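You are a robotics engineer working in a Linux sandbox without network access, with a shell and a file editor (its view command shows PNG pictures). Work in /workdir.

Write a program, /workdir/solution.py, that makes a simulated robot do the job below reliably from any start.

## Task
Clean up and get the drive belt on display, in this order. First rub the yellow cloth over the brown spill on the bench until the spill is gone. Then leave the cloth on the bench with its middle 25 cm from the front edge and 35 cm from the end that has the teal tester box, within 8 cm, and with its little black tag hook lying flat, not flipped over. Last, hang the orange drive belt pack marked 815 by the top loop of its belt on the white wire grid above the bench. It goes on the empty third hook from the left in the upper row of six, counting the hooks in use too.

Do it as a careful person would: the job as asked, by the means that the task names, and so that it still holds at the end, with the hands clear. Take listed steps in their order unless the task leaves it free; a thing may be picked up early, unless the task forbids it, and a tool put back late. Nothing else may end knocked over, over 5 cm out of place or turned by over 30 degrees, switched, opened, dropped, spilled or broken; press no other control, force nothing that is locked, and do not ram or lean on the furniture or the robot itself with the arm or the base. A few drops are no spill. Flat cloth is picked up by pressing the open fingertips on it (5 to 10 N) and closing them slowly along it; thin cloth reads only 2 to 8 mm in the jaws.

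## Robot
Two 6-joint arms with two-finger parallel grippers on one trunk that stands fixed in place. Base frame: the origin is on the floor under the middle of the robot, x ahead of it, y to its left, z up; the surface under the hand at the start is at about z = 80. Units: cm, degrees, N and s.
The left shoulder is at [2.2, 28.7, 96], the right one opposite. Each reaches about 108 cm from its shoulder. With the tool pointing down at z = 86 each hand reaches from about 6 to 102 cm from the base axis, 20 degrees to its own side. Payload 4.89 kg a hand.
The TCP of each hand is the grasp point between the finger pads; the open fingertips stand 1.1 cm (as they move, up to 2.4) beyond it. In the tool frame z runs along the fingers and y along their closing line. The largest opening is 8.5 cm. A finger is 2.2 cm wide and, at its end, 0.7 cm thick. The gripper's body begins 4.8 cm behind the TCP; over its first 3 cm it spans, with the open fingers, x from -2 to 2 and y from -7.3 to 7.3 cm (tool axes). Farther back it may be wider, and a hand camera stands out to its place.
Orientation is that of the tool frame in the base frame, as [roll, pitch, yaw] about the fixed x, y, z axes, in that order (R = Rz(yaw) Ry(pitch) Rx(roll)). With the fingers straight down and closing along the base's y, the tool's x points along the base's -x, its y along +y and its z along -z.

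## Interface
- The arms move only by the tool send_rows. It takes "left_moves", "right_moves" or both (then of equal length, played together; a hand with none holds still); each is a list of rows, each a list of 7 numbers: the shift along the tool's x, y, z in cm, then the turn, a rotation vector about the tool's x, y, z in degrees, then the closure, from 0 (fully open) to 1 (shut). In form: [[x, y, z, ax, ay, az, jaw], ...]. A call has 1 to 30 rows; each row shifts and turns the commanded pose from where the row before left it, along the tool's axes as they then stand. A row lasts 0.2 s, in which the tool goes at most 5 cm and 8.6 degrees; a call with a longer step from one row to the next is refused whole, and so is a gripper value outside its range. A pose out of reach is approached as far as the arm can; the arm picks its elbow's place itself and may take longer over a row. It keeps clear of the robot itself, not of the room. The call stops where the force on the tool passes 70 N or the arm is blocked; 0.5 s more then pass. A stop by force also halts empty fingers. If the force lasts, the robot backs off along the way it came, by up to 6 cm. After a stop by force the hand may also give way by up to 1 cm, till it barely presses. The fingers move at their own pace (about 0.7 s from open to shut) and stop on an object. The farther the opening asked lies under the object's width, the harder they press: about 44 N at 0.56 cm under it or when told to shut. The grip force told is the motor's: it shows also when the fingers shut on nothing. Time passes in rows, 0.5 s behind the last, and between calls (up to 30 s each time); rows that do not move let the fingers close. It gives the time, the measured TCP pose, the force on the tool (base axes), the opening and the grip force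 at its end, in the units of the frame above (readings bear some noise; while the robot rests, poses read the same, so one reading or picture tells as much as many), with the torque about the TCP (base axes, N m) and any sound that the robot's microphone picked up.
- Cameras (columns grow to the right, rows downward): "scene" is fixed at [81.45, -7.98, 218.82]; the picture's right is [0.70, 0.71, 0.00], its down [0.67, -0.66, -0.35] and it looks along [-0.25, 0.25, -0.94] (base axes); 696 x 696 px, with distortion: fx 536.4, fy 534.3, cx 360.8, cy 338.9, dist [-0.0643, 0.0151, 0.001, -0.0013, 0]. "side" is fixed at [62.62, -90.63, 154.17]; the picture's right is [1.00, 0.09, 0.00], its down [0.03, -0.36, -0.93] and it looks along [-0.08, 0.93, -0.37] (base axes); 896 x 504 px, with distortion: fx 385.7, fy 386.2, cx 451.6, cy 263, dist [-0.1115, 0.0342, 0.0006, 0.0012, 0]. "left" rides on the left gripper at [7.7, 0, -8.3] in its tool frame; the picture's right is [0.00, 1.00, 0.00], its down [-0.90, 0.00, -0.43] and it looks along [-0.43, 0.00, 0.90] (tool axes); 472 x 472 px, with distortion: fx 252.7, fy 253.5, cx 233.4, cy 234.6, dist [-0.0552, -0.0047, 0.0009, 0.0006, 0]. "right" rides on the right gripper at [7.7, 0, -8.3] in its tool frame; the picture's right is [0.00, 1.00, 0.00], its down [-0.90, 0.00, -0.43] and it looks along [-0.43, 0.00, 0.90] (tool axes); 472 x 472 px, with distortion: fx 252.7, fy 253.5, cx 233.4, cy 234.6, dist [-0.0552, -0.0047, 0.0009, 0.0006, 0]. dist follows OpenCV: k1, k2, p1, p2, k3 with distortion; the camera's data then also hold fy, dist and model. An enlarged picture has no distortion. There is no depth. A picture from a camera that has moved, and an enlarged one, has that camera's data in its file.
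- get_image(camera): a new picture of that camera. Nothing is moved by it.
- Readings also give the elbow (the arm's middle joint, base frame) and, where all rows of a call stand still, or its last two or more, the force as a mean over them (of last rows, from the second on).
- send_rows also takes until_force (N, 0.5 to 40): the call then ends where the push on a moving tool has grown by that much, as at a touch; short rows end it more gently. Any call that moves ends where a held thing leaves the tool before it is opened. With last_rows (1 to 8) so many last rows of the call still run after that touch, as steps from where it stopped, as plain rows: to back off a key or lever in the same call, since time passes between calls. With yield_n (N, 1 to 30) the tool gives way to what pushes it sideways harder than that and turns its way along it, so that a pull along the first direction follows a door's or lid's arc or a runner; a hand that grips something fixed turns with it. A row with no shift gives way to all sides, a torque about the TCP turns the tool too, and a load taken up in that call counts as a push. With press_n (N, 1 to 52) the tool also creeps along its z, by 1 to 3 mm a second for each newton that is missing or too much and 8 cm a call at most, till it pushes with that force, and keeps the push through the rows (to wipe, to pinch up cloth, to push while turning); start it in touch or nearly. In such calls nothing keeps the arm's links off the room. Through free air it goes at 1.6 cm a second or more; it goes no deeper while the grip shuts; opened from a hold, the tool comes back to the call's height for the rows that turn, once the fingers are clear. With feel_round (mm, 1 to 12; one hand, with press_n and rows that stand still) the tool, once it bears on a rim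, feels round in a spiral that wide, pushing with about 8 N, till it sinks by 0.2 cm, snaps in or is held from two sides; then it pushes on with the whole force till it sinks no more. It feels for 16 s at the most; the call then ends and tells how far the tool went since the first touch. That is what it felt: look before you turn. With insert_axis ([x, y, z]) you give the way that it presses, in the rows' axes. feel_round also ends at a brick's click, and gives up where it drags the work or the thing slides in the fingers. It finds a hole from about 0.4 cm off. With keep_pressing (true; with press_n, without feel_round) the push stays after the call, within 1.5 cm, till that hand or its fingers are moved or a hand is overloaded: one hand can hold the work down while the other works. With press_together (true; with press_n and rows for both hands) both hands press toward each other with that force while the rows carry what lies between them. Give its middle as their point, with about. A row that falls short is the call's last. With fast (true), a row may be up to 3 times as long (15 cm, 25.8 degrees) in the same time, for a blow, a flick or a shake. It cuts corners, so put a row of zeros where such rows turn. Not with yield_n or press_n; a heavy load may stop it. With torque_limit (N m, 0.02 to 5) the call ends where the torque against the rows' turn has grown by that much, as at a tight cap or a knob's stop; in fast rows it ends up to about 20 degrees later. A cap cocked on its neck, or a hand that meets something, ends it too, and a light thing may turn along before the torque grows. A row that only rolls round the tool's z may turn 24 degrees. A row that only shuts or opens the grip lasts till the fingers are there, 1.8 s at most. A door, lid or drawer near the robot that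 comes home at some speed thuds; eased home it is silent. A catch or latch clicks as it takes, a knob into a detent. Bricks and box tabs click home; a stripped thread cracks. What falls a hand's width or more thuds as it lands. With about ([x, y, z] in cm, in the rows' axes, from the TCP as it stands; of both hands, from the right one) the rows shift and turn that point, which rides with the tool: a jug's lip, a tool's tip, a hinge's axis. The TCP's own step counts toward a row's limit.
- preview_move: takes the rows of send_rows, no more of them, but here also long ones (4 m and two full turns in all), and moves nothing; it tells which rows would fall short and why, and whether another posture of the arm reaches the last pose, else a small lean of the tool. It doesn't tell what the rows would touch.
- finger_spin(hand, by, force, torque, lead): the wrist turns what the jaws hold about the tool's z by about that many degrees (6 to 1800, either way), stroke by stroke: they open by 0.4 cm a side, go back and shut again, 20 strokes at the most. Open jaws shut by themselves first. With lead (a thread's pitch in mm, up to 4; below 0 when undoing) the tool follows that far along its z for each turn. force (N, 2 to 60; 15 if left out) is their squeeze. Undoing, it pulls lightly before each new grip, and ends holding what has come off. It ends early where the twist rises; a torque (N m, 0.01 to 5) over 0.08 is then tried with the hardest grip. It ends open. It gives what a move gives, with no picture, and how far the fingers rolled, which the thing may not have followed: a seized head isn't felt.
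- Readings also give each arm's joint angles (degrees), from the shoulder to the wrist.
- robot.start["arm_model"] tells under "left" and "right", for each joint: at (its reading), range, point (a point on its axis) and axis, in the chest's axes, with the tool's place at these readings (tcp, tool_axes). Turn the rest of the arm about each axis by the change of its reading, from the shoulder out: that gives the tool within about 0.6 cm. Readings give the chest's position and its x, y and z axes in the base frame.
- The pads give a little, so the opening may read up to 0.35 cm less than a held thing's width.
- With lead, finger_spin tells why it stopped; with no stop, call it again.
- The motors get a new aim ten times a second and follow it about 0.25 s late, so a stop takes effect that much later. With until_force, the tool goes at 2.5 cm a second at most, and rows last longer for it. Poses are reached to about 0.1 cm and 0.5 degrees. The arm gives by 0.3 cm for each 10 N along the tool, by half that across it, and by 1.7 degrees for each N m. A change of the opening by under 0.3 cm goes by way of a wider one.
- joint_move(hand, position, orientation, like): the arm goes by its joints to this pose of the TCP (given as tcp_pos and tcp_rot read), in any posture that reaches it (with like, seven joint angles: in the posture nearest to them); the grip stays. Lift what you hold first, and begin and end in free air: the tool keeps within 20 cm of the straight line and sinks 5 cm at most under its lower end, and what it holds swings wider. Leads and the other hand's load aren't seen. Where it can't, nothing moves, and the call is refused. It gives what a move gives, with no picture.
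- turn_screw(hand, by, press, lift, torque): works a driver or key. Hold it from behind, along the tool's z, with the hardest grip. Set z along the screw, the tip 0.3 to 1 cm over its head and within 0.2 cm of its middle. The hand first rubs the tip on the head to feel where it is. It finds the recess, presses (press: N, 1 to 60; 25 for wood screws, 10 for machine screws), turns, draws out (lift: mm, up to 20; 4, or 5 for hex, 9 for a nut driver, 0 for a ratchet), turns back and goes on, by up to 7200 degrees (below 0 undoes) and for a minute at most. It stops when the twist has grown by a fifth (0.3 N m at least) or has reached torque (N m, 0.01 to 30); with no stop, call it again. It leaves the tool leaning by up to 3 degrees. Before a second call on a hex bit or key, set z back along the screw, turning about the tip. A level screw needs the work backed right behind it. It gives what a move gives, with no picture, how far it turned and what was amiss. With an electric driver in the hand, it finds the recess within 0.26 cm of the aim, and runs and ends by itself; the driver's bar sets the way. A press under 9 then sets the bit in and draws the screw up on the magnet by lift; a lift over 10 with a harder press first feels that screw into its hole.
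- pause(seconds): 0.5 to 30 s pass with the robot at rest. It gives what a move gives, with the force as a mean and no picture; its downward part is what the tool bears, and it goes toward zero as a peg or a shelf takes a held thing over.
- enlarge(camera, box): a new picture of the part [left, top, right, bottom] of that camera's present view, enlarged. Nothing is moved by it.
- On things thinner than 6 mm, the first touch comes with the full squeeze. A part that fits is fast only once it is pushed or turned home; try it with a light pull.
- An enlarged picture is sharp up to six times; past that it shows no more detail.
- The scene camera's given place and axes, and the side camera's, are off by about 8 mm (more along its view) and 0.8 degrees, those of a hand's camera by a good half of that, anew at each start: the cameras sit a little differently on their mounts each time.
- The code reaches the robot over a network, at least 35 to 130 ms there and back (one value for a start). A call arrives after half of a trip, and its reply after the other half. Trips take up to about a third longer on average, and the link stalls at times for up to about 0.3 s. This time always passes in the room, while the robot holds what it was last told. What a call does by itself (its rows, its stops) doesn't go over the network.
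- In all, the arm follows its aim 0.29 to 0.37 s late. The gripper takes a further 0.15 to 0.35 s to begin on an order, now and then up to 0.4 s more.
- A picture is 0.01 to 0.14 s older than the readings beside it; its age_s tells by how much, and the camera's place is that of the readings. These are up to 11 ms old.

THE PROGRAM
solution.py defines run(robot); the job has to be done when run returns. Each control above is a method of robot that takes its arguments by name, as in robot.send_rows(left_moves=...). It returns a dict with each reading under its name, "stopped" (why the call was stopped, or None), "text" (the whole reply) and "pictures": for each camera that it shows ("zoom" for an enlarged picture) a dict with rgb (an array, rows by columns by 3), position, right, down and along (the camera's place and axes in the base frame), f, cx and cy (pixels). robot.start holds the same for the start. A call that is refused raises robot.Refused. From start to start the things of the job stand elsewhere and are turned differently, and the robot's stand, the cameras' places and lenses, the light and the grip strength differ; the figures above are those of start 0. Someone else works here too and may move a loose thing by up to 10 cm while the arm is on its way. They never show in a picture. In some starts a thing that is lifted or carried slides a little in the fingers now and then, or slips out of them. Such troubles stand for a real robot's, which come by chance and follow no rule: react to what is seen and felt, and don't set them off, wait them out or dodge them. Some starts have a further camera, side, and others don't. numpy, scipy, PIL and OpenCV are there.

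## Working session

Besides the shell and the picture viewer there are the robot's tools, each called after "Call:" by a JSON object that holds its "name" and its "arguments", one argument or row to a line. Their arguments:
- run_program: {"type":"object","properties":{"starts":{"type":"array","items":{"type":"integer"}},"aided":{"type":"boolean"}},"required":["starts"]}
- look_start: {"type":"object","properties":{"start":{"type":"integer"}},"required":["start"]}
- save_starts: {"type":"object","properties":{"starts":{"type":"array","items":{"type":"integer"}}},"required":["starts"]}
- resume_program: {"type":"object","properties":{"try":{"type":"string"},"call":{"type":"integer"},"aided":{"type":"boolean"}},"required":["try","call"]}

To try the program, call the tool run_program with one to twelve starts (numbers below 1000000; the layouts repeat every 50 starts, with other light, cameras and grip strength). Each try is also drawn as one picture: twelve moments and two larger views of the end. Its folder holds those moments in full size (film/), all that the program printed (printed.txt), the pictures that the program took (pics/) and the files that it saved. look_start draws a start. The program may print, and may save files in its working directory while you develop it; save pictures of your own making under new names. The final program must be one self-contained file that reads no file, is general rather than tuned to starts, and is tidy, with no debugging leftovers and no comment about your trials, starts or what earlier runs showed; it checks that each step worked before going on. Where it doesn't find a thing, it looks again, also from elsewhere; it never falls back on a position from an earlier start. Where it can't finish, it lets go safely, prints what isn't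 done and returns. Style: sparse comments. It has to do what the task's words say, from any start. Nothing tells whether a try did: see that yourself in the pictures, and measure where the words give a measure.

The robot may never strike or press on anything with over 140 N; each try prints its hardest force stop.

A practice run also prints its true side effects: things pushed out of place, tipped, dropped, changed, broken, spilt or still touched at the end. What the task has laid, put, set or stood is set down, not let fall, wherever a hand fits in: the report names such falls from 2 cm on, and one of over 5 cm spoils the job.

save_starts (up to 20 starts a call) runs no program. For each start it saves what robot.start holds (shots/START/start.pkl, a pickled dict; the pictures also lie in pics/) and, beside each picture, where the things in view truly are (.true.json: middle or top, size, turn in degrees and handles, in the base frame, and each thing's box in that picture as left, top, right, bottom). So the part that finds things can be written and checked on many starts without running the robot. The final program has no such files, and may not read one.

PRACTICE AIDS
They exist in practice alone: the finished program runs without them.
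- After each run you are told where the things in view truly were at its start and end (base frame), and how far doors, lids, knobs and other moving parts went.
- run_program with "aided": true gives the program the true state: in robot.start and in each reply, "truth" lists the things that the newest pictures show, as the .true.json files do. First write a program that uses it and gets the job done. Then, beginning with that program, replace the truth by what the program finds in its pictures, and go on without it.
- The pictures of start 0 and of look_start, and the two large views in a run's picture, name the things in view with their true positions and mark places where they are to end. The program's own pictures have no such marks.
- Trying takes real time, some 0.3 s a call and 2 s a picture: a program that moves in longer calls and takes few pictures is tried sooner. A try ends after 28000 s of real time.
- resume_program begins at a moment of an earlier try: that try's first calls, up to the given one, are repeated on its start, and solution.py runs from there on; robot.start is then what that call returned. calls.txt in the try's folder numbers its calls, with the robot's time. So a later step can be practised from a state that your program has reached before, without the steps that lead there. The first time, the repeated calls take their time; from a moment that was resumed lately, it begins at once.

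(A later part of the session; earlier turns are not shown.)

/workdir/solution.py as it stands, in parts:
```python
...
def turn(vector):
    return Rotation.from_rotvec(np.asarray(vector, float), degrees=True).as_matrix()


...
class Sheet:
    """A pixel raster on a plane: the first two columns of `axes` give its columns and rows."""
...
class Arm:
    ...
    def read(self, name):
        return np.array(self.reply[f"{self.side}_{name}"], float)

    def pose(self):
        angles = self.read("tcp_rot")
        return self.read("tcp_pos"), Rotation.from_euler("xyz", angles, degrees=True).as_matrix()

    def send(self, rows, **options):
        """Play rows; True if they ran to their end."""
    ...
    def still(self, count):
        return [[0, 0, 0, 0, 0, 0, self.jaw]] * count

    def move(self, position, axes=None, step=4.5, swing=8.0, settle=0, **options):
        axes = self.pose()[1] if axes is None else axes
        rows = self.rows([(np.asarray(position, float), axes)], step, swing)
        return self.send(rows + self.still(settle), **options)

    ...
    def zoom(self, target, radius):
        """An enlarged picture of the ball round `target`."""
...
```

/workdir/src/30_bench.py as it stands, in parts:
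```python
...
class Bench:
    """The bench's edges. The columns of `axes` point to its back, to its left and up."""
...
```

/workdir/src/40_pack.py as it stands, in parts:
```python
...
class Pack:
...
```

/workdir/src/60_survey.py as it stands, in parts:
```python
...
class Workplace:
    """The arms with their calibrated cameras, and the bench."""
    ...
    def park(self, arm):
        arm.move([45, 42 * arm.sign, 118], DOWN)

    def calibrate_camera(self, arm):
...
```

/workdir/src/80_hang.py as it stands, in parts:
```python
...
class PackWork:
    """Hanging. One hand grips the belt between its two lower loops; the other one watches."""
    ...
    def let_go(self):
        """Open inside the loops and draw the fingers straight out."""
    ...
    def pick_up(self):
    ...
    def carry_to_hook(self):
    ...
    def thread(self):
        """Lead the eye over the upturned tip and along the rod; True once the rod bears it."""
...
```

View /workdir/out/cat.png

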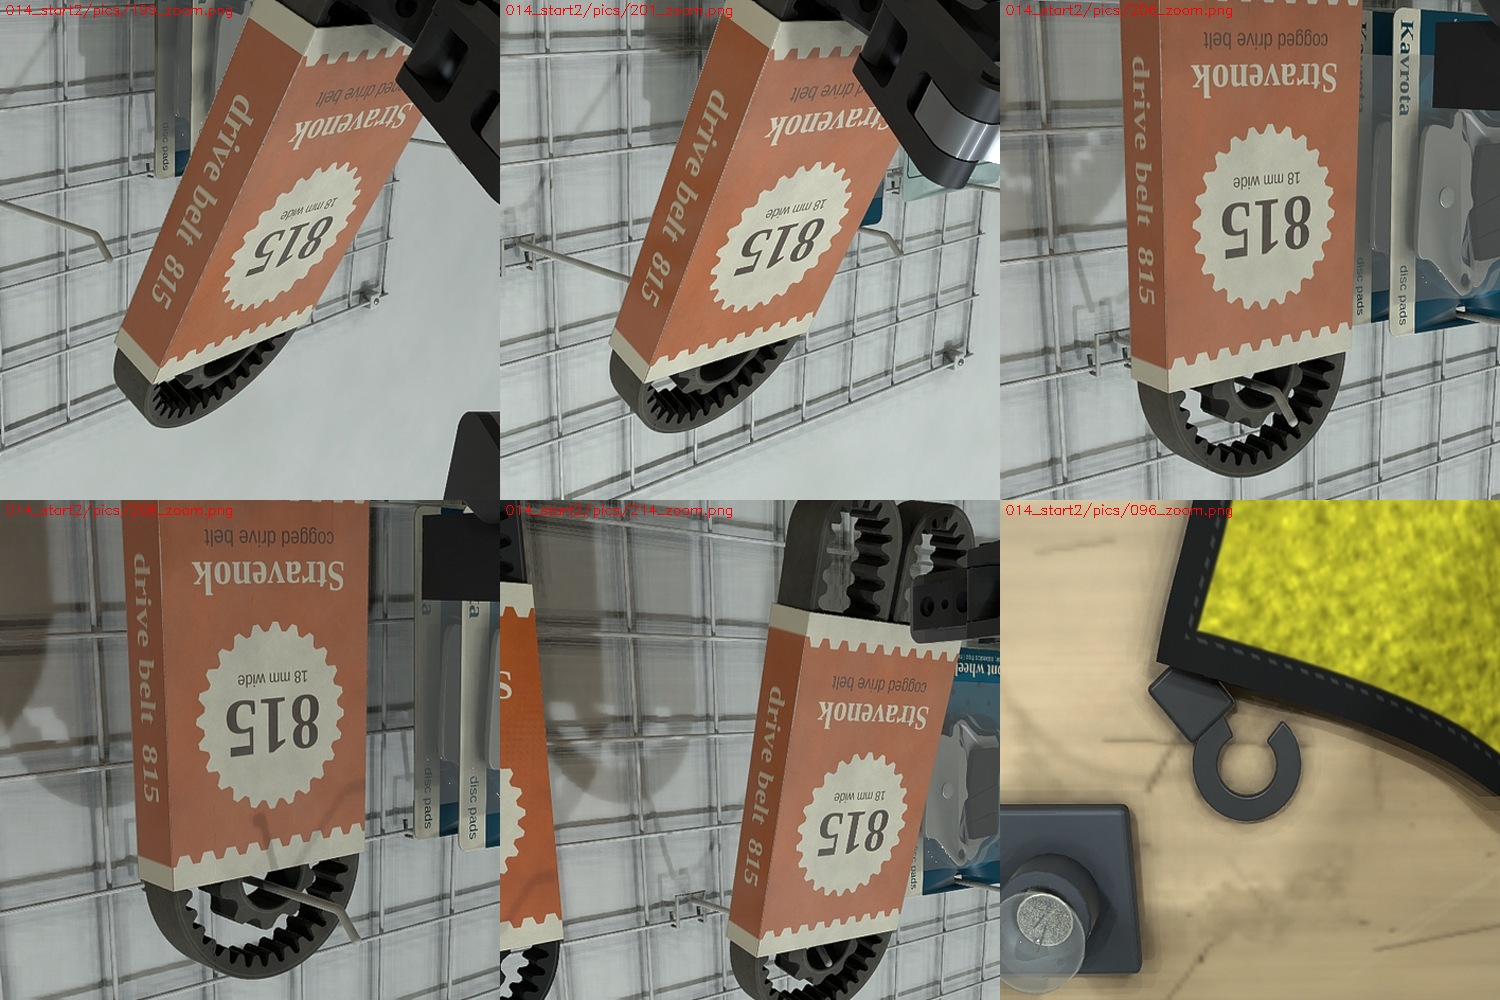

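Call:
{"name": "resume_program", "arguments": {
  "try": "runs/014_start2",
  "call": 176,
  "aided": true
}}

```text
start 2: the program ran to its end; ended at 331 s after 22 calls; force stops 1, the hardest at 70 N; side effects: none; picture: runs/015_start2/film.png
truly, at the start (base frame, cm): microfibre cloth middle [69.0, -11.0, 80.5]; bench top top [65.0, 15.0, 80.0], turned -180.0 degrees; 815 drive belt pack middle [59.9, 28.0, 81.1], turned -1.0 degrees; third upper bench hook top [98.0, 22.5, 143.0], turned -90.0 degrees
truly, at the end (base frame, cm): microfibre cloth middle [50.4, -27.0, 80.6]; bench top top [65.0, 15.0, 80.0], turned -180.0 degrees; 815 drive belt pack middle [59.8, 22.7, 81.1], turned 2.0 degrees; third upper bench hook top [98.0, 22.5, 143.0], turned -90.0 degrees; 790 drive belt pack middle [97.5, -7.5, 104.8], turned -90.0 degrees; 842 drive belt pack middle [98.0, 7.5, 134.1], turned -90.0 degrees; hand grip pack middle [99.0, -22.5, 133.7], turned -90.0 degrees; degreaser spray bottle trigger middle [99.1, -30.5, 98.0], turned to -0.0 degrees (shut 0.0, open 20.0); degreaser spray bottle middle [96.0, -30.5, 91.2], turned -180.0 degrees; stock tray middle [85.0, 27.0, 82.2], turned -179.0 degrees; rear brake pad pack middle [96.9, 37.7, 106.3], turned -87.0 degrees; front brake pad pack middle [96.9, 37.7, 136.3], turned -88.0 degrees
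truly, parts that move: plugs drawer slides from 0 (shut) to 330 (open) mm: 0 at the start, 0 to 0 on the way, 0 at the end; sundries drawer slides from 0 (shut) to 330 (open) mm: 0 at the start, 0 to 0 on the way, 0 at the end; tester power switch turns from -12 (shut) to 12 (open) degrees: -12 at the start, -12 to -12 on the way, -12 at the end; test button slides from 0 (shut) to 4 (open) mm: -0 at the start, -0 to -0 on the way, -0 at the end; degreaser spray bottle trigger turns from 0 (shut) to 20 (open) degrees: -0 at the start, -0 to -0 on the way, -0 at the end
dict_keys(['stopped', 'text', 'time', 'left_tcp_pos', 'left_tcp_rot', 'left_ft_force', 'left_moment', 'left_finger_gap', 'left_finger_force', 'left_joint angles', 'left_elbow', 'right_tcp_pos', 'right_tcp_rot', 'right_ft_force', 'right_moment', 'right_finger_gap', 'right_finger_force', 'right_joint angles', 'right_elbow', "left joints allow a turn about the tool's z of", 'chest position', 'chest axes', 'stops so far', 'truth', 'pictures', 'arm_model']) []
start 320.2 [81.34, -3.14, 111.85] F [-0.8, 0.0, 0.2] M [0.0, 0.01, 0.01] gap 0.0 17.0  ['stops so far: 1, the hardest at 70 N']
      [59.8, 22.7, 81.1] 2.0 0
open 323.0 [81.34, -3.14, 111.84] F [0.5, 0.4, 0.1] M [-0.01, 0.0, 0.0] gap 3.58 0.2  ['stops so far: 1, the hardest at 70 N']
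      [59.8, 22.7, 81.1] 2.0 0
low 324.3 [81.25, -3.17, 111.56] F [-0.1, -0.8, 0.7] M [0.01, -0.01, 0.01] gap 3.58 0.0  ['stops so far: 1, the hardest at 70 N']
      [59.8, 22.7, 81.1] 2.0 0
back 325.7 [80.85, -2.61, 111.53] F [0.5, 0.0, 0.3] M [-0.02, 0.0, -0.01] gap 3.58 0.0  ['stops so far: 1, the hardest at 70 N']
      [59.8, 22.7, 81.1] 2.0 0
back 327.1 [80.15, -2.0, 111.53] F [0.7, -0.4, -0.7] M [0.0, -0.01, 0.0] gap 3.58 0.0  ['stops so far: 1, the hardest at 70 N']
      [59.8, 22.7, 81.1] 2.0 0
back 328.6 [79.61, -1.49, 111.55] F [0.1, 0.2, -0.8] M [-0.01, -0.03, -0.02] gap 3.58 0.0  ['stops so far: 1, the hardest at 70 N']
      [59.8, 22.7, 81.1] 2.0 0
back 330.3 [78.4, -0.43, 111.43] F [-0.2, -0.6, -0.5] M [-0.02, 0.02, -0.02] gap 3.58 0.1  ['stops so far: 1, the hardest at 70 N']
      [59.8, 22.7, 81.1] 2.0 0
```

```bash
cd /workdir; grep shut runs/012_start*/printed.txt | awk '{print $1,$(NF-1),$NF}'; cat > dev/tail_rel.py <<'E'
def run(robot):
    place=Workplace(robot)
    T={t['name']:t for t in robot.start['truth']}
    for arm in place.arms.values(): place.park(arm)
    for arm in place.arms.values(): h=place.calibrate_camera(arm); place.park(arm)
    b=Bench.__new__(Bench); c=T['bench top']['top']
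    b.back,b.left,b.axes=X,Y,np.eye(3); b.height=h; b.origin=np.array([c[0]-40,0,h]); b.depth=80; b.ends={1:c[1]+80,-1:c[1]-80}
    place.bench=b; place.tops=[]; place.plan=Sheet(h*Z,np.eye(3),(0,135),(-125,135),3)
    PackWork.find_hook=lambda s:np.array(T['third upper bench hook']['top'])+[-4.95,0,-0.18]
    W=PackWork(place); t=T['815 drive belt pack']; W.pack=Pack(np.array(t['centre']),turn(t['yaw']*Z))
    L,R=W.arm,W.watcher
    def tr(tag):
        p,A=L.pose(); R.zoom(p+2*X,5)
        t=[t for t in robot.get_image(camera='left')['truth'] if '815' in t['name']][0]
        print('     ',tag,p,L.read('finger_gap'),L.read('ft_force'),t['centre'],t['yaw'],t.get('tilt'))
    for k in range(5):
        try:
            W.pick_up(); W.carry_to_hook()
            if W.thread(): break
        except Slipped:
            W.let_go(); W.pack=None
    tr('start')
    p0,A=L.pose()
    for jaw,low,side in ((0.58,0.3,0),(0.58,0,0),(0.63,0.15,0),(0.58,0.15,0.3),(0.58,0.15,-0.3)):
        print(jaw,low,side)
        L.jaw=jaw; L.send(L.still(4)); 
        p=p0+low*A[:,0]+side*Y
        L.move(p,A,until_force=6); tr('low')
        L.move(p-1.0*A[:,2],A,step=0.5,until_force=6); tr('back1')
        L.move(p-2.6*A[:,2],A,step=0.5,until_force=6); tr('back2.6')
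        L.move(p0,A,step=0.5,until_force=6)
E
cat src/[1-8]*.py dev/log.py dev/tail_rel.py > solution.py
```

```text
runs/012_start1/printed.txt:shut 2.11 25.3
runs/012_start2/printed.txt:shut 0.01 10.6
runs/012_start3/printed.txt:shut 0.04 35.7
runs/012_start4/printed.txt:shut 2.1 26.1
runs/012_start5/printed.txt:shut 2.05 22.6
runs/012_start6/printed.txt:shut 2.08 27.5
runs/012_start7/printed.txt:shut 2.08 37.9
runs/012_start9/printed.txt:shut 2.06 41.4
```

Call:
{"name": "run_program", "arguments": {
  "starts": [2],
  "aided": true
}}

```text
start 2: the program ran to its end; ended at 157 s after 117 calls; force stops 0; side effects: none; picture: runs/016_start2/film.png
truly, at the start (base frame, cm): microfibre cloth middle [69.0, -11.0, 80.5]; bench top top [65.0, 15.0, 80.0], turned -180.0 degrees; 815 drive belt pack middle [59.9, 28.0, 81.1], turned -1.0 degrees; third upper bench hook top [98.0, 22.5, 143.0], turned -90.0 degrees
truly, at the end (base frame, cm): microfibre cloth middle [69.0, -11.0, 80.5]; bench top top [65.0, 15.0, 80.0], turned -180.0 degrees; 815 drive belt pack middle [99.5, 22.6, 134.5], turned -90.0 degrees; third upper bench hook top [98.0, 22.5, 143.0], turned -90.0 degrees; 842 drive belt pack middle [98.0, 7.5, 134.1], turned -90.0 degrees; front brake pad pack middle [96.9, 37.7, 136.3], turned -88.0 degrees; front brake pad pack middle [100.0, 37.7, 136.3], turned -92.0 degrees; rear brake pad pack middle [96.9, 37.7, 106.3], turned -87.0 degrees; bearing pack middle [98.7, 52.4, 134.9], turned -89.0 degrees; 790 drive belt pack middle [97.5, -7.5, 104.8], turned -90.0 degrees; bearing pack middle [96.7, 52.4, 104.9], turned -92.0 degrees; hand grip pack middle [99.0, -22.5, 133.7], turned -90.0 degrees
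truly, parts that move: plugs drawer slides from 0 (shut) to 330 (open) mm: 0 at the start, 0 to 0 on the way, 0 at the end; sundries drawer slides from 0 (shut) to 330 (open) mm: 0 at the start, 0 to 0 on the way, 0 at the end; tester power switch turns from -12 (shut) to 12 (open) degrees: -12 at the start, -12 to -12 on the way, -12 at the end; test button slides from 0 (shut) to 4 (open) mm: -0 at the start, -0 to -0 on the way, -0 at the end; degreaser spray bottle trigger turns from 0 (shut) to 20 (open) degrees: -0 at the start, -0 to -0 on the way, -0 at the end
np.float64(0.991))
  [90] hover -> (True, array([64.5 , 21.14, 81.07]), array([-0.  ,  0.  ,  3.88]), np.float64(0.992))
  [100] grasp -> (True, array(2.09), array(20.5))
  [140] watch -> (array([-7.04, -0.09,  2.8 ]), 'held', array([ 0.12,  0.07, -0.17]), array([ 0.4 , -0.2 , -0.11]), array([ 0.2,  0. , -1.4]))
  [145] watch -> (array([-3.02,  0.06,  1.99]), 'held', array([ 0.12,  0.1 , -0.17]), array([ 0.48, -0.25, -0.2 ]), array([ 0.1, -0.4, -1.9]))
  [150] watch -> (array([-2.96, -0.03,  1.8 ]), 'held', array([ 0.11,  0.09, -0.14]), array([ 0.43, -0.19, -0.16]), array([-0.1,  0.2, -1.2]))
  [166] watch -> (array([1.3 , 0.06, 0.07]), 'held', array([ 0.01,  0.14, -0.13]), array([ 0.3 , -0.07, -0.04]), array([-0.6,  0.6, -2.5]))
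  [172] watch -> (array([ 4.46,  0.05, -0.08]), 'held', array([ 0.02,  0.13, -0.1 ]), array([ 0.34, -0.06, -0.06]), array([ 0.7,  0.7, -1.6]))
    ! 114.1 left [96.05, 22.46, 126.7] F [-0.4, 0.2, -0.2] gap 2.09 stopped in row 3 (left hand): the force on the tool changed by as much as was asked; the c 
  [174] thread -> True
      start [ 96.05  22.46 126.7 ] 2.09 [-0.4  0.2 -0.2] [97.5, 22.4, 134.5] -90.0 89
0.58 0.3 0
      low [ 96.04  22.46 126.39] 3.59 [-0.3 -0.2  0.6] [97.6, 22.5, 134.5] -90.0 90
      back1 [ 95.05  22.45 126.4 ] 3.59 [-0.2 -0.2  0.4] [97.6, 22.5, 134.5] -90.0 90
      back2.6 [ 93.44  22.44 126.38] 3.59 [ 0.  -0.8  0. ] [97.6, 22.5, 134.5] -90.0 90
0.58 0 0
      low [ 96.07  22.49 126.75] 3.59 [-0.4  0.3 -1. ] [99.1, 22.5, 134.5] -90.0 88
      back1 [ 95.05  22.47 126.74] 3.59 [-0.1 -0.2 -1. ] [99.5, 22.5, 134.5] -90.0 90
      back2.6 [ 93.4   22.42 126.69] 3.59 [ 0.8 -0.4  0.3] [99.5, 22.5, 134.5] -90.0 90
0.63 0.15 0
      low [ 96.03  22.44 126.61] 3.13 [ 0.  -0.4 -0.7] [99.5, 22.6, 134.5] -90.0 90
      back1 [ 95.09  22.58 126.54] 3.13 [ 0.3 -0.9  0.4] [99.5, 22.6, 134.5] -90.0 90
      back2.6 [ 93.51  22.54 126.53] 3.13 [-0.7 -0.1 -0.2] [99.5, 22.6, 134.5] -90.0 90
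0.58 0.15 0.3
      low [ 96.02  22.85 126.6 ] 3.51 [-0.7 -0.1  0.5] [99.5, 22.6, 134.5] -90.0 90
      back1 [ 94.97  22.66 126.46] 3.51 [-0.2 -0.5  0.7] [99.5, 22.6, 134.5] -90.0 90
      back2.6 [ 93.51  22.74 126.62] 3.51 [-0.2  0.3  0. ] [99.5, 22.6, 134.5] -90.0 90
0.58 0.15 -0.3
      low [ 96.09  22.16 126.64] 3.51 [-0.2  0.   0.2] [99.5, 22.6, 134.5] -90.0 90
      back1 [ 95.11  22.09 126.59] 3.51 [0.1 0.4 0. ] [99.5, 22.6, 134.5] -90.0 90
      back2.6 [ 93.4   22.19 126.57] 3.51 [-0.1 -0.5  0.3] [99.5, 22.6, 134.5] -90.0 90
```

```bash
cd /workdir; ls; wc -l src/*.py dev/*.py; cat src/10_core.py src/20_calib.py
```

```text
dev
out
pics
runs
shots
solution.py
src
start0
  197 src/10_core.py
  102 src/20_calib.py
  181 src/30_bench.py
  119 src/40_pack.py
   62 src/50_hook.py
   70 src/60_survey.py
  132 src/70_cloth.py
  255 src/80_hang.py
   10 src/90_run.py
   63 dev/base.py
   10 dev/cat.py
   10 dev/dbg.py
   23 dev/lib.py
   27 dev/log.py
   12 dev/mont.py
   15 dev/path.py
   24 dev/t_bench.py
   13 dev/t_cal.py
   19 dev/t_col.py
   11 dev/t_g0.py
   10 dev/t_g1.py
   21 dev/t_geo.py
    8 dev/t_over.py
    9 dev/t_p0.py
   16 dev/t_p1.py
   16 dev/t_p2.py
   23 dev/t_p3.py
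   12 dev/t_p4.py
   14 dev/t_res.py
    9 dev/t_tag.py
    9 dev/tab.py
   40 dev/tail_collect.py
   45 dev/tail_hang.py
   31 dev/tail_rel.py
   18 dev/tail_wipe.py
 1636 total
"""Wipe the spill with the cloth, leave the cloth at its place, hang the drive belt pack.

Lengths are in cm, angles in degrees, positions in the base frame.
"""
import cv2
import numpy as np
from scipy import ndimage
from scipy.optimize import least_squares
from scipy.spatial.transform import Rotation

X, Y, Z = np.eye(3)

TOLD_HEIGHT = 80.0
CLOTH_FROM_FRONT, CLOTH_FROM_END = 25.0, 35.0
HOOKS_IN_ROW, WANTED_HOOK = 6, 2
WIPING_JAW, WIPING_FORCE = 0.4, 9
LOOP_JAW = 0.58
SHOULDER, WRIST_RANGE = np.array([2.2, 28.7, 96]), 173


class Unfinished(Exception):
    """A step could not be done."""


# ---------------------------------------------------------------- geometry

def unit(v):
    v = np.asarray(v, float)
    return v / np.linalg.norm(v, axis=-1, keepdims=True)


def turn(vector):
    return Rotation.from_rotvec(np.asarray(vector, float), degrees=True).as_matrix()


def turn_vector(matrix):
    return Rotation.from_matrix(matrix).as_rotvec(degrees=True)


def wrap(angle):
    return (angle + 180) % 360 - 180


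def at_height(xy, z):
    return np.array([xy[0], xy[1], z], float)


DOWN = turn(180 * Y)


class View:
    """A picture and its camera. The columns of `axes` are right, down and along."""

    def __init__(self, picture, mount_error=np.zeros(6)):
        self.picture = picture
        self.rgb = picture["rgb"]
        told = np.column_stack([picture["right"], picture["down"], picture["along"]])
        self.axes = told @ turn(mount_error[3:])
        self.position = picture["position"] + told @ mount_error[:3]
        self.focal = np.array([picture["f"], picture.get("fy", picture["f"])], float)
        self.centre = np.array([picture["cx"], picture["cy"]], float)
        self.dist = np.array(picture.get("dist", np.zeros(5)), float)

    def normalised(self, points):
        local = (np.asarray(points) - self.position) @ self.axes
        return local[..., :2] / np.maximum(local[..., 2:], 1e-3)

    def project(self, points):
        x, y = np.moveaxis(np.clip(self.normalised(points), -1.3, 1.3), -1, 0)
        k1, k2, p1, p2, k3 = self.dist
        r2 = x * x + y * y
        gain = 1 + r2 * (k1 + r2 * (k2 + r2 * k3))
        bent = np.stack([x * gain + 2 * p1 * x * y + p2 * (r2 + 2 * x * x),
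                         y * gain + p1 * (r2 + 2 * y * y) + 2 * p2 * x * y], -1)
        return bent * self.focal + self.centre

    def sample(self, image, points):
        pixels = self.project(points).astype(np.float32)
        return cv2.remap(image, pixels[..., 0], pixels[..., 1], cv2.INTER_LINEAR,
                         borderMode=cv2.BORDER_REPLICATE)

    def inside(self, points):
        pixels = self.project(points)
        return ((pixels > 1) & (pixels < np.array(self.rgb.shape[1::-1]) - 2)).all(-1)

    def shows(self, points):
        """Inside the picture and clear of the camera's own open fingers."""
        x, y = np.moveaxis(self.normalised(points), -1, 0)
        return self.inside(points) & ((y < 0.06) | ((np.abs(x) < 0.26) & (y < 0.55)))


class Sheet:
    """A pixel raster on a plane: the first two columns of `axes` give its columns and rows."""

    def __init__(self, origin, axes, span_u, span_v, scale):
        self.origin, self.axes, self.scale = np.asarray(origin, float), axes, scale
        self.corner = np.array([span_u[0], span_v[0]], float)
        self.uv = np.stack(np.meshgrid(np.arange(*span_u, 1 / scale),
                                       np.arange(*span_v, 1 / scale)), -1)
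        self.points = self.origin + self.uv @ axes[:, :2].T

    def local(self, pixels):
        return self.corner + np.asarray(pixels, float) / self.scale

    def place(self, pixels):
        return self.origin + self.local(pixels) @ self.axes[:, :2].T

    def look(self, view):
        return view.sample(view.rgb, self.points), view.shows(self.points)


def level_sheet(middle, half, scale):
    return Sheet(middle, np.eye(3), (-half, half), (-half, half), scale)


# ---------------------------------------------------------------- arms

class Arm:
    def __init__(self, robot, side):
        self.robot, self.side = robot, side
        self.sign = 1 if side == "left" else -1
        self.reply = robot.start
        self.jaw = 0.0
        self.mount_error = np.zeros(6)
        self.wood = None
        camera = View(robot.start["pictures"][side])
        position, axes = self.pose()
        self.camera_position = axes.T @ (camera.position - position)
        self.camera_axes = turn(turn_vector(axes.T @ camera.axes))

    def read(self, name):
        return np.array(self.reply[f"{self.side}_{name}"], float)

    def pose(self):
        angles = self.read("tcp_rot")
        return self.read("tcp_pos"), Rotation.from_euler("xyz", angles, degrees=True).as_matrix()

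    def send(self, rows, **options):
        """Play rows; True if they ran to their end."""
        for first in range(0, len(rows), 30):
            moves = {f"{self.side}_moves": rows[first:first + 30]}
            self.reply = self.robot.send_rows(**moves, **options)
            if self.reply["stopped"]:
                return False
        return True

    def rows(self, poses, step=4.5, swing=8.0):
        """Rows that lead from the present pose through the given ones."""
        position, axes = self.pose()
        rows = []
        for goal, goal_axes in poses:
            shift, rotation = goal - position, turn_vector(axes.T @ goal_axes)
            count = int(np.ceil(max(np.linalg.norm(shift) / step,
                                    np.linalg.norm(rotation) / swing, 1)))
            for _ in range(count):
                rows.append([*(axes.T @ shift / count).tolist(), *(rotation / count).tolist(),
                             self.jaw])
                axes = axes @ turn(rotation / count)
            position = goal
        return rows

    def still(self, count):
        return [[0, 0, 0, 0, 0, 0, self.jaw]] * count

    def move(self, position, axes=None, step=4.5, swing=8.0, settle=0, **options):
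        axes = self.pose()[1] if axes is None else axes
        rows = self.rows([(np.asarray(position, float), axes)], step, swing)
        return self.send(rows + self.still(settle), **options)

    def camera_pose(self, eye, target, picture_down):
        """The tool pose that puts the camera at `eye`, looking at `target`."""
        along = unit(np.asarray(target, float) - eye)
        right = unit(np.cross(picture_down, along))
        axes = np.column_stack([right, np.cross(along, right), along]) @ self.camera_axes.T
        return eye - axes @ self.camera_position, axes

    def look(self):
        reply = self.robot.get_image(camera=self.side)
        return View(reply["pictures"][self.side], self.mount_error)

    def look_from(self, eye, target, picture_down=X):
        self.move(*self.camera_pose(eye, target, picture_down), settle=2)
        return self.look()

    def zoom(self, target, radius):
        """An enlarged picture of the ball round `target`."""
        told = self.robot.start["pictures"][self.side]
        position, axes = self.pose()
        right, down, along = (axes @ self.camera_axes).T
        view = View(dict(told, position=position + axes @ self.camera_position,
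                         right=right, down=down, along=along), self.mount_error)
        size = np.array(view.rgb.shape[1::-1])
        half = np.clip(view.focal[0] * radius / np.linalg.norm(target - view.position), 40, 200)
        middle = np.clip(view.project(target), half, size - half)
        box = [int(v) for v in (*(middle - half), *(middle + half))]
        reply = self.robot.enlarge(camera=self.side, box=box)
        return View(reply["pictures"]["zoom"], self.mount_error)


# ---------------------------------------------------------------- colours and calibration

def logs(rgb, blur=0.8):
    """Channels: log red/green, log green/blue, log brightness."""
    r, g, b = np.moveaxis(np.log(cv2.GaussianBlur(rgb.astype(np.float32), (0, 0), blur) + 4), -1, 0)
    return np.stack([r - g, g - b, (r + g) / 2], -1)


def wood_colour(views, middle):
    """The commonest colour of the bench, as this camera renders it."""
    sheet = level_sheet(middle, 25, 2)
    found = np.concatenate([logs(rgb)[shown] for rgb, shown in map(sheet.look, views)])
    colour = np.median(found, 0)
    for _ in range(4):
        colour = np.median(found[np.linalg.norm((found - colour)[:, :2], axis=1) < 0.12], 0)
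    return colour


def is_wood(tone):
    """`tone` is `logs` less the wood's colour."""
    return (np.abs(tone[..., 0]) < 0.09) & (np.abs(tone[..., 1]) < 0.16) & (tone[..., 2] > -0.9)


def disc(radius):
    return cv2.getStructuringElement(cv2.MORPH_ELLIPSE, (2 * int(radius) + 1,) * 2)


def grow(mask, radius):
    return cv2.dilate(mask.astype(np.uint8), disc(radius)).astype(bool)


def shrink(mask, radius):
    return cv2.erode(mask.astype(np.uint8), disc(radius), borderValue=0).astype(bool)


def peak(score):
    """Column and row of the highest score, to a fraction of a pixel."""
    row, column = np.unravel_index(np.argmax(score), score.shape)
    place = np.array([column, row], float)
    for k, (line, i) in enumerate(((score[row], column), (score[:, column], row))):
        if 0 < i < len(line) - 1:
            place[k] += (line[i + 1] - line[i - 1]) / (2 * (2 * line[i] - line[i - 1] - line[i + 1]) + 1e-9)
    return place


def match_grain(views, sheet, wood, reach):
    """Marks in the wood seen in two views: (view, view, points in the first, in the second)."""
    half, reach = 11, int(reach * sheet.scale)
    grains, areas = [], []
    for view in views:
        rgb, shown = sheet.look(view)
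        tone = logs(rgb, 1.0) - wood
        grains.append(tone[..., 2] - cv2.GaussianBlur(tone[..., 2], (0, 0), 3.5))
        area = shrink(grow(is_wood(tone), 2) & shown, half + 4)
        areas.append(area & shrink(np.ones_like(area), half + reach + 1))
    matches = []
    for i in range(len(views)):
        for j in range(i):
            both = (areas[i] & areas[j]).astype(np.uint8)
            corners = cv2.goodFeaturesToTrack(grains[i], 120, 0.004, 10, mask=both, blockSize=9)
            pairs = []
            for c, r in [] if corners is None else corners[:, 0].astype(int):
                wide = half + reach
                score = cv2.matchTemplate(grains[j][r - wide:r + wide + 1, c - wide:c + wide + 1],
                                          grains[i][r - half:r + half + 1, c - half:c + half + 1],
                                          cv2.TM_CCOEFF_NORMED)
                if score.max() > 0.72:
                    pairs.append([(c, r), np.add((c, r), peak(score) - reach)])
            if pairs:
                matches.append((i, j, *sheet.place(np.swapaxes(pairs, 0, 1))))
    return matches


def calibrate(pictures, middle):
    """The camera's error on its mount and the bench's height, from views of the wood grain.

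    Also returns how many marks agree with them, and the wood's colour.
    """
    guess = np.append(np.zeros(6), middle[2])
    wood = wood_colour([View(p) for p in pictures], middle)
    for reach, tolerance in ((3.0, 0.15), (0.6, 0.05), (0.4, 0.03)):
        views = [View(p, guess[:6]) for p in pictures]
        matches = match_grain(views, level_sheet(at_height(middle, guess[6]), 38, 8), wood, reach)
        if not matches:
            return guess[:6], guess[6], 0, wood
        rays = [[(k, (points - views[k].position) @ views[k].axes)
                 for k, points in ((i, a), (j, b))] for i, j, a, b in matches]

        def misses(x):
            moved = [View(p, x[:6]) for p in pictures]

            def on_bench(k, local):
                origin, ray = moved[k].position, local @ moved[k].axes.T
                return origin[:2] + ray[:, :2] * (x[6] - origin[2]) / ray[:, 2:]

            return np.concatenate([on_bench(*a) - on_bench(*b) for a, b in rays])

        guess = least_squares(lambda x: np.append(misses(x), 0.02 * x[:6]), guess,
                              loss="cauchy", f_scale=tolerance).x
    return guess[:6], guess[6], int((np.linalg.norm(misses(guess), axis=1) < 0.08).sum()), wood
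```

```bash
cd /workdir; cat src/30_bench.py src/40_pack.py
```

```text
# ---------------------------------------------------------------- seeing the bench

class Top:
    """What a view shows on a level sheet, in colours relative to the wood."""

    def __init__(self, view, sheet, wood):
        self.view, self.sheet = view, sheet
        rgb, self.shown = sheet.look(view)
        tone = logs(rgb) - wood
        tone[..., 0] = np.where(rgb[..., 0] > 248, np.maximum(tone[..., 0], 0), tone[..., 0])
        self.wood = is_wood(tone) & self.shown
        if self.wood.any():
            tone[..., 2] -= np.median(tone[..., 2][self.wood])
        self.red, self.yellow, self.light = np.moveaxis(tone, -1, 0)


def blobs(mask, least):
    """The connected parts of at least so many pixels, the largest first."""
    labels, _ = ndimage.label(mask)
    sizes = np.bincount(labels.ravel())
    return [labels == k for k in np.argsort(-sizes) if k and sizes[k] >= least]


class Bench:
    """The bench's edges. The columns of `axes` point to its back, to its left and up."""

    def __init__(self, tops):
        sheet = tops[0].sheet
        seen = np.any([top.shown for top in tops], 0)
        wood = shrink(grow(np.any([top.wood for top in tops], 0), 1), 1)
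        parts = blobs(grow(shrink(wood, 3), 3), 3000 * sheet.scale ** 2)
        if not parts:
            raise Unfinished("the bench was not found")
        area = ndimage.binary_fill_holes(parts[0])

        def border(rows, columns):
            beyond = np.roll(area, (-rows, -columns), (0, 1))
            points = sheet.points[area & ~beyond & np.roll(seen, (-4 * rows, -4 * columns), (0, 1))]
            if len(points) < 10 * sheet.scale:
                raise Unfinished("an edge of the bench was not found")
            return points

        dx, dy, x, y = cv2.fitLine(border(0, -1)[:, :2].astype(np.float32), cv2.DIST_WELSCH,
                                   0, 0.01, 0.001).ravel()
        self.left = np.array([dx, dy, 0], float) * np.sign(dy)
        self.back = np.cross(self.left, Z)
        self.axes = np.column_stack([self.back, self.left, Z])
        self.height = sheet.origin[2]
        self.origin = np.dot([x, y, 0], self.back) * self.back + self.height * Z
        self.depth = np.percentile(self.local(border(0, 1))[:, 0], 80)
        self.ends = {}
        for sign in (1, -1):
            points = self.local(border(sign, 0))
            self.ends[sign] = np.median(points[points[:, 0] < np.percentile(points[:, 0], 40), 1])

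    def local(self, points):
        return (points - self.origin) @ self.axes

    def place(self, inward, leftward, upward=0.0):
        return self.origin + self.axes @ [inward, leftward, upward]

    def carries(self, points, margin=0.0):
        inward, leftward, _ = np.moveaxis(self.local(points), -1, 0)
        return ((inward > margin) & (inward < self.depth - margin)
                & (leftward < self.ends[1] - margin) & (leftward > self.ends[-1] + margin))

    def tester_end(self, tops):
        """1 if the dark teal box stands at the left end, -1 at the right, None if it isn't seen."""
        sheet = tops[0].sheet
        teal = np.any([top.shown & (top.red < -0.3) & (np.abs(top.yellow + 0.24) < 0.14)
                       & (top.light < -0.4) for top in tops], 0)
        teal = shrink(teal, 1) & self.carries(sheet.points, -8)
        leftward = self.local(sheet.points[teal])[:, 1]
        areas = {sign: np.sum(sign * (end - leftward) < 32) / sheet.scale ** 2
                 for sign, end in self.ends.items()}
        sign = max(areas, key=areas.get)
        return sign if areas[sign] > 4 + 2 * areas[-sign] else None


def measure_bench(tops):
    try:
        return Bench(tops)
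    except Unfinished:
        return None


class Patch:
    """An area on a sheet."""

    def __init__(self, sheet, mask):
        self.sheet, self.mask = sheet, mask
        self.points = sheet.points[mask]
        self.middle = self.points.mean(0)
        self.area = len(self.points) / sheet.scale ** 2
        self.radius = np.linalg.norm(self.points - self.middle, axis=1).max()


def is_yellow(top):
    return top.shown & (top.yellow > 0.5) & (top.red < 0.28) & (top.light > -1.3)


def find_spill(top, bench):
    """The largest dark brown patch with bare wood round it."""
    scale = top.sheet.scale
    brown = top.shown & (top.red > 0.15) & (top.light < -0.42) & bench.carries(top.sheet.points, 2)
    for blob in blobs(shrink(grow(brown, 2), 2), 8 * scale ** 2):
        ring = grow(blob, 2 * scale) & ~grow(blob, 0.8 * scale)
        if top.wood[ring].mean() > 0.75:
            return Patch(top.sheet, blob)
    return None


def spill_left(top, spill):
    """The area round the spill's place that is still browner than the wood, and the share hidden."""
    scale = top.sheet.scale
    bare = top.shown & ~grow(is_yellow(top), 1.8 * scale) & (top.light > -1.2)
    distance = np.linalg.norm(top.sheet.points - spill.middle, axis=-1)
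    red = cv2.GaussianBlur(top.red, (0, 0), 0.3 * scale)
    stained = red - np.median(red[top.wood]) > 0.05
    near = distance < spill.radius + 4
    return np.sum(stained & bare & near) / scale ** 2, 1 - bare[distance < spill.radius].mean()


class Cloth(Patch):
    def __init__(self, top, pile, whole):
        super().__init__(top.sheet, whole)
        self.top = top
        self.depth = ndimage.distance_transform_edt(pile) / top.sheet.scale
        near = grow(whole, 1.5 * top.sheet.scale)
        self.in_full_view = top.shown[near].all() and not (near[[0, -1]].any() or near[:, [0, -1]].any())

    def press_point(self, way):
        """A spot well inside the hem that leads when the cloth is drawn this way."""
        points = self.sheet.points[self.depth >= min(5.5, self.depth.max() - 1)]
        offsets, way = points - self.middle, unit(way)
        return points[np.argmax(offsets @ way - 0.3 * np.abs(np.cross(offsets, way)[:, 2]))]


def find_cloth(top):
    scale = top.sheet.scale
    yellow = shrink(grow(is_yellow(top), 1), 1)
    parts = blobs(grow(yellow, 1.5 * scale), 150 * scale ** 2)
    if not parts:
        return None
    whole = shrink(ndimage.binary_fill_holes(parts[0]), 0.8 * scale)
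    hem = top.light < -1.2
    return Cloth(top, shrink(whole, 0.7 * scale) & ~hem, whole)


def tag_shape(angle, hand, scale):
    """The tag, an open ring on a square tab, and the area it is judged in; `hand` 1 is face up."""
    sheet = Sheet(np.zeros(3), turn(-angle * Z), (-3.6, 3.6), (-3.6, 3.6), scale)
    u, v = sheet.points[..., 0], hand * sheet.points[..., 1]
    bearing, reach = np.degrees(np.arctan2(v, u)), np.hypot(u, v)
    ring = (np.abs(reach - 1.2) < 0.27) & ((bearing > -5) | (bearing < -72))
    tab = (np.abs(u - 2.2) < 0.85) & (np.abs(v) < 0.72)
    shape = cv2.GaussianBlur((ring | tab).astype(np.float32), (0, 0), 0.12 * scale)
    return shape, ((reach < 2.0) | ((np.abs(u - 2.1) < 0.7) & (np.abs(v) < 1.1))).astype(np.float32)


def match_tag(top, allowed):
    """Best (score, middle of the ring) of the tag lying face up (1) and flipped over (-1)."""
    scale = top.sheet.scale
    dark = np.clip(-top.light - 0.2, 0, 0.9).astype(np.float32)
    best = {}
    for hand in (1, -1):
        found = []
        for angle in range(0, 360, 10):
            shape, judged = tag_shape(angle, hand, scale)
            half = len(shape) // 2
            shape = (shape - shape[judged > 0].mean()) * judged
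            total, squares, product = (cv2.filter2D(a, -1, b, anchor=(half, half)) for a, b in
                                       ((dark, judged), (dark * dark, judged), (dark, shape)))
            spread = np.maximum(squares - total ** 2 / judged.sum(), 0.02 * judged.sum())
            score = np.where(allowed, product / np.sqrt(spread * np.sum(shape ** 2)), -1)
            index = np.unravel_index(np.argmax(score), score.shape)
            found.append((score[index], top.sheet.points[index]))
        best[hand] = max(found, key=lambda item: item[0])
    return best


# ---------------------------------------------------------------- seeing the pack
# In the pack's own axes u runs across it, v toward its top loop and w out of its face.

PACK_HALF = np.array([4.35, 11.25, 1.1])
PACK_EYE = np.array([0, 7.83, 0])
PACK_GRIP = np.array([0, -7.83, 1.5])
PACK_SEEN = 0.88


class Pack:
    def __init__(self, middle, axes, score=0.0):
        self.middle, self.axes, self.score = middle, axes, score

    def place(self, local):
        return self.middle + np.asarray(local, float) @ self.axes.T

    def moved(self, change, pivot):
        """Shifted by change[:3] and turned by change[3:] about `pivot`, all in its own axes."""
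        axes = self.axes @ turn(change[3:])
        return Pack(self.place(pivot + change[:3]) - axes @ pivot, axes)

    def within(self, position, axes):
        """The same pack in the frame that has this pose."""
        return Pack(axes.T @ (self.middle - position), axes.T @ self.axes)

    def carried(self, position, axes):
        """The reverse of `within`."""
        return Pack(position + axes @ self.middle, axes @ self.axes)

    def gap_to(self, other):
        ends = [PACK_EYE, PACK_GRIP]
        return np.linalg.norm(self.place(ends) - other.place(ends), axis=1).max()


def sleeve_print(blur, lowest):
    """Points on the sleeve's face, and how orange it is there: toothed bands and a gear badge."""
    sheet = Sheet(PACK_HALF[2] * Z, np.eye(3), (-5.0, 5.01), (-7.2, 7.6), 20)
    u, v = sheet.uv[..., 0], sheet.uv[..., 1]
    band_teeth = np.clip(1.6 * np.cos(9 * np.pi * u / PACK_HALF[0]) + 0.4, -1, 1)
    badge_teeth = np.clip(1.6 * np.cos(24 * np.arctan2(v - 1.59, u) + 0.76), -1, 1)
    bands = 5.9 - 0.18 * band_teeth - np.abs(v - 0.2)
    badge = np.hypot(u, v - 1.59) - 3.1 - 0.14 * badge_teeth
    orange = cv2.GaussianBlur(np.clip(0.5 + 20 * np.minimum(bands, badge), 0, 1), (0, 0), 20 * blur)
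    lettering = (((np.abs(u) < 3.4 + blur) & (np.abs(v + 3.6) < 1.3 + blur))
                 | (np.hypot(u, v - 1.59) < 2.4))
    used = ~lettering & (v > lowest) & (np.abs(v - 0.2) < 6.8) & (np.abs(u) < 4.2 - 0.6 * blur)
    thinned = np.s_[::2 + int(6 * blur), ::2 + int(6 * blur)]
    return sheet.points[thinned][used[thinned]], orange[thinned][used[thinned]]


def redness(view, blur):
    red, green, _ = np.moveaxis(cv2.GaussianBlur(view.rgb.astype(float), (0, 0), 0.6), -1, 0)
    return cv2.GaussianBlur((red - green) / (red + green + 20), (0, 0), blur)


def standardised(values):
    return (values - values.mean()) / (values.std() + 1e-6)


def fit_pack(view, guess, slack, pivot=np.zeros(3), lowest=-np.inf):
    """The pose near `guess` at which the sleeve's print matches the view best.

    `slack` tells how far the guess is likely to be off, in the terms of Pack.moved.
    """
    pixels_per_cm = view.focal[0] / np.linalg.norm(guess.middle - view.position)
    changes = np.vstack([np.zeros(6), 1.5 * slack * np.random.default_rng(0).normal(size=(400, 6))])
    for blur in (0.5, 0.25, 0.1):
        points, orange = sleeve_print(blur, lowest)
        shown = view.shows(guess.moved(changes[0], pivot).place(points))
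        if shown.mean() < 0.45:
            return Pack(guess.middle, guess.axes)
        points, orange = points[shown], standardised(orange[shown])
        image = redness(view, 0.7 * blur * pixels_per_cm)

        def seen(change):
            pixels = view.project(guess.moved(change, pivot).place(points))
            return standardised(ndimage.map_coordinates(image, pixels.T[::-1], order=1, mode="nearest"))

        changes = [least_squares(lambda x: np.append(seen(x) - orange, x / slack),
                                 max(changes, key=lambda x: seen(x) @ orange),
                                 loss="soft_l1", f_scale=0.5, x_scale=slack,
                                 xtol=1e-4, ftol=1e-4, max_nfev=25).x]
    found = guess.moved(changes[0], pivot)
    found.score = np.mean(seen(changes[0]) * orange)
    return found


LYING_FLAT = np.array([0.7, 0.7, 0.001, 0.01, 0.01, 4])
LYING_ANYHOW = np.array([0.7, 0.7, 1, 8, 8, 4])
HELD = np.array([0.15, 0.5, 0.4, 6, 2, 3])


def fit_lying(view, guess, bench):
    """The pack flat on the bench, unless a raised or leaning one fits clearly better."""
    heading = np.degrees(np.arctan2(guess.axes[1, 0], guess.axes[0, 0]))
    level = Pack(at_height(guess.middle, bench.height + PACK_HALF[2]), turn(heading * Z))
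    flat = fit_pack(view, level, LYING_FLAT)
    free = fit_pack(view, flat if flat.score > PACK_SEEN else guess, LYING_ANYHOW)
    return free if 1 - free.score < 0.7 * (1 - flat.score) else flat


def find_pack(top, bench):
    """The pack that lies on the bench, as well as this view shows it."""
    sheet, eye = top.sheet, top.view.position
    orange = top.shown & (top.red > 0.2) & (top.yellow < 0.45) & bench.carries(sheet.points, -4)
    found = []
    for blob in blobs(shrink(grow(orange, 2), 2), 35 * sheet.scale ** 2)[:4]:
        face = sheet.points[blob]
        face += (eye - face) * 2 * PACK_HALF[2] / (eye[2] - bench.height)
        middle, sides, angle = cv2.minAreaRect(face[:, :2].astype(np.float32))
        if max(sides) < 19 and min(sides) > 5:
            for half_turn in (0, 180):
                axes = turn((angle + half_turn + 90 * (sides[0] > sides[1])) * Z)
                guess = Pack(at_height(middle, bench.height + PACK_HALF[2]), axes)
                found.append(fit_lying(top.view, guess, bench))
    best = max(found, key=lambda pack: pack.score, default=None)
    return best if best is not None and best.score > PACK_SEEN else None
```

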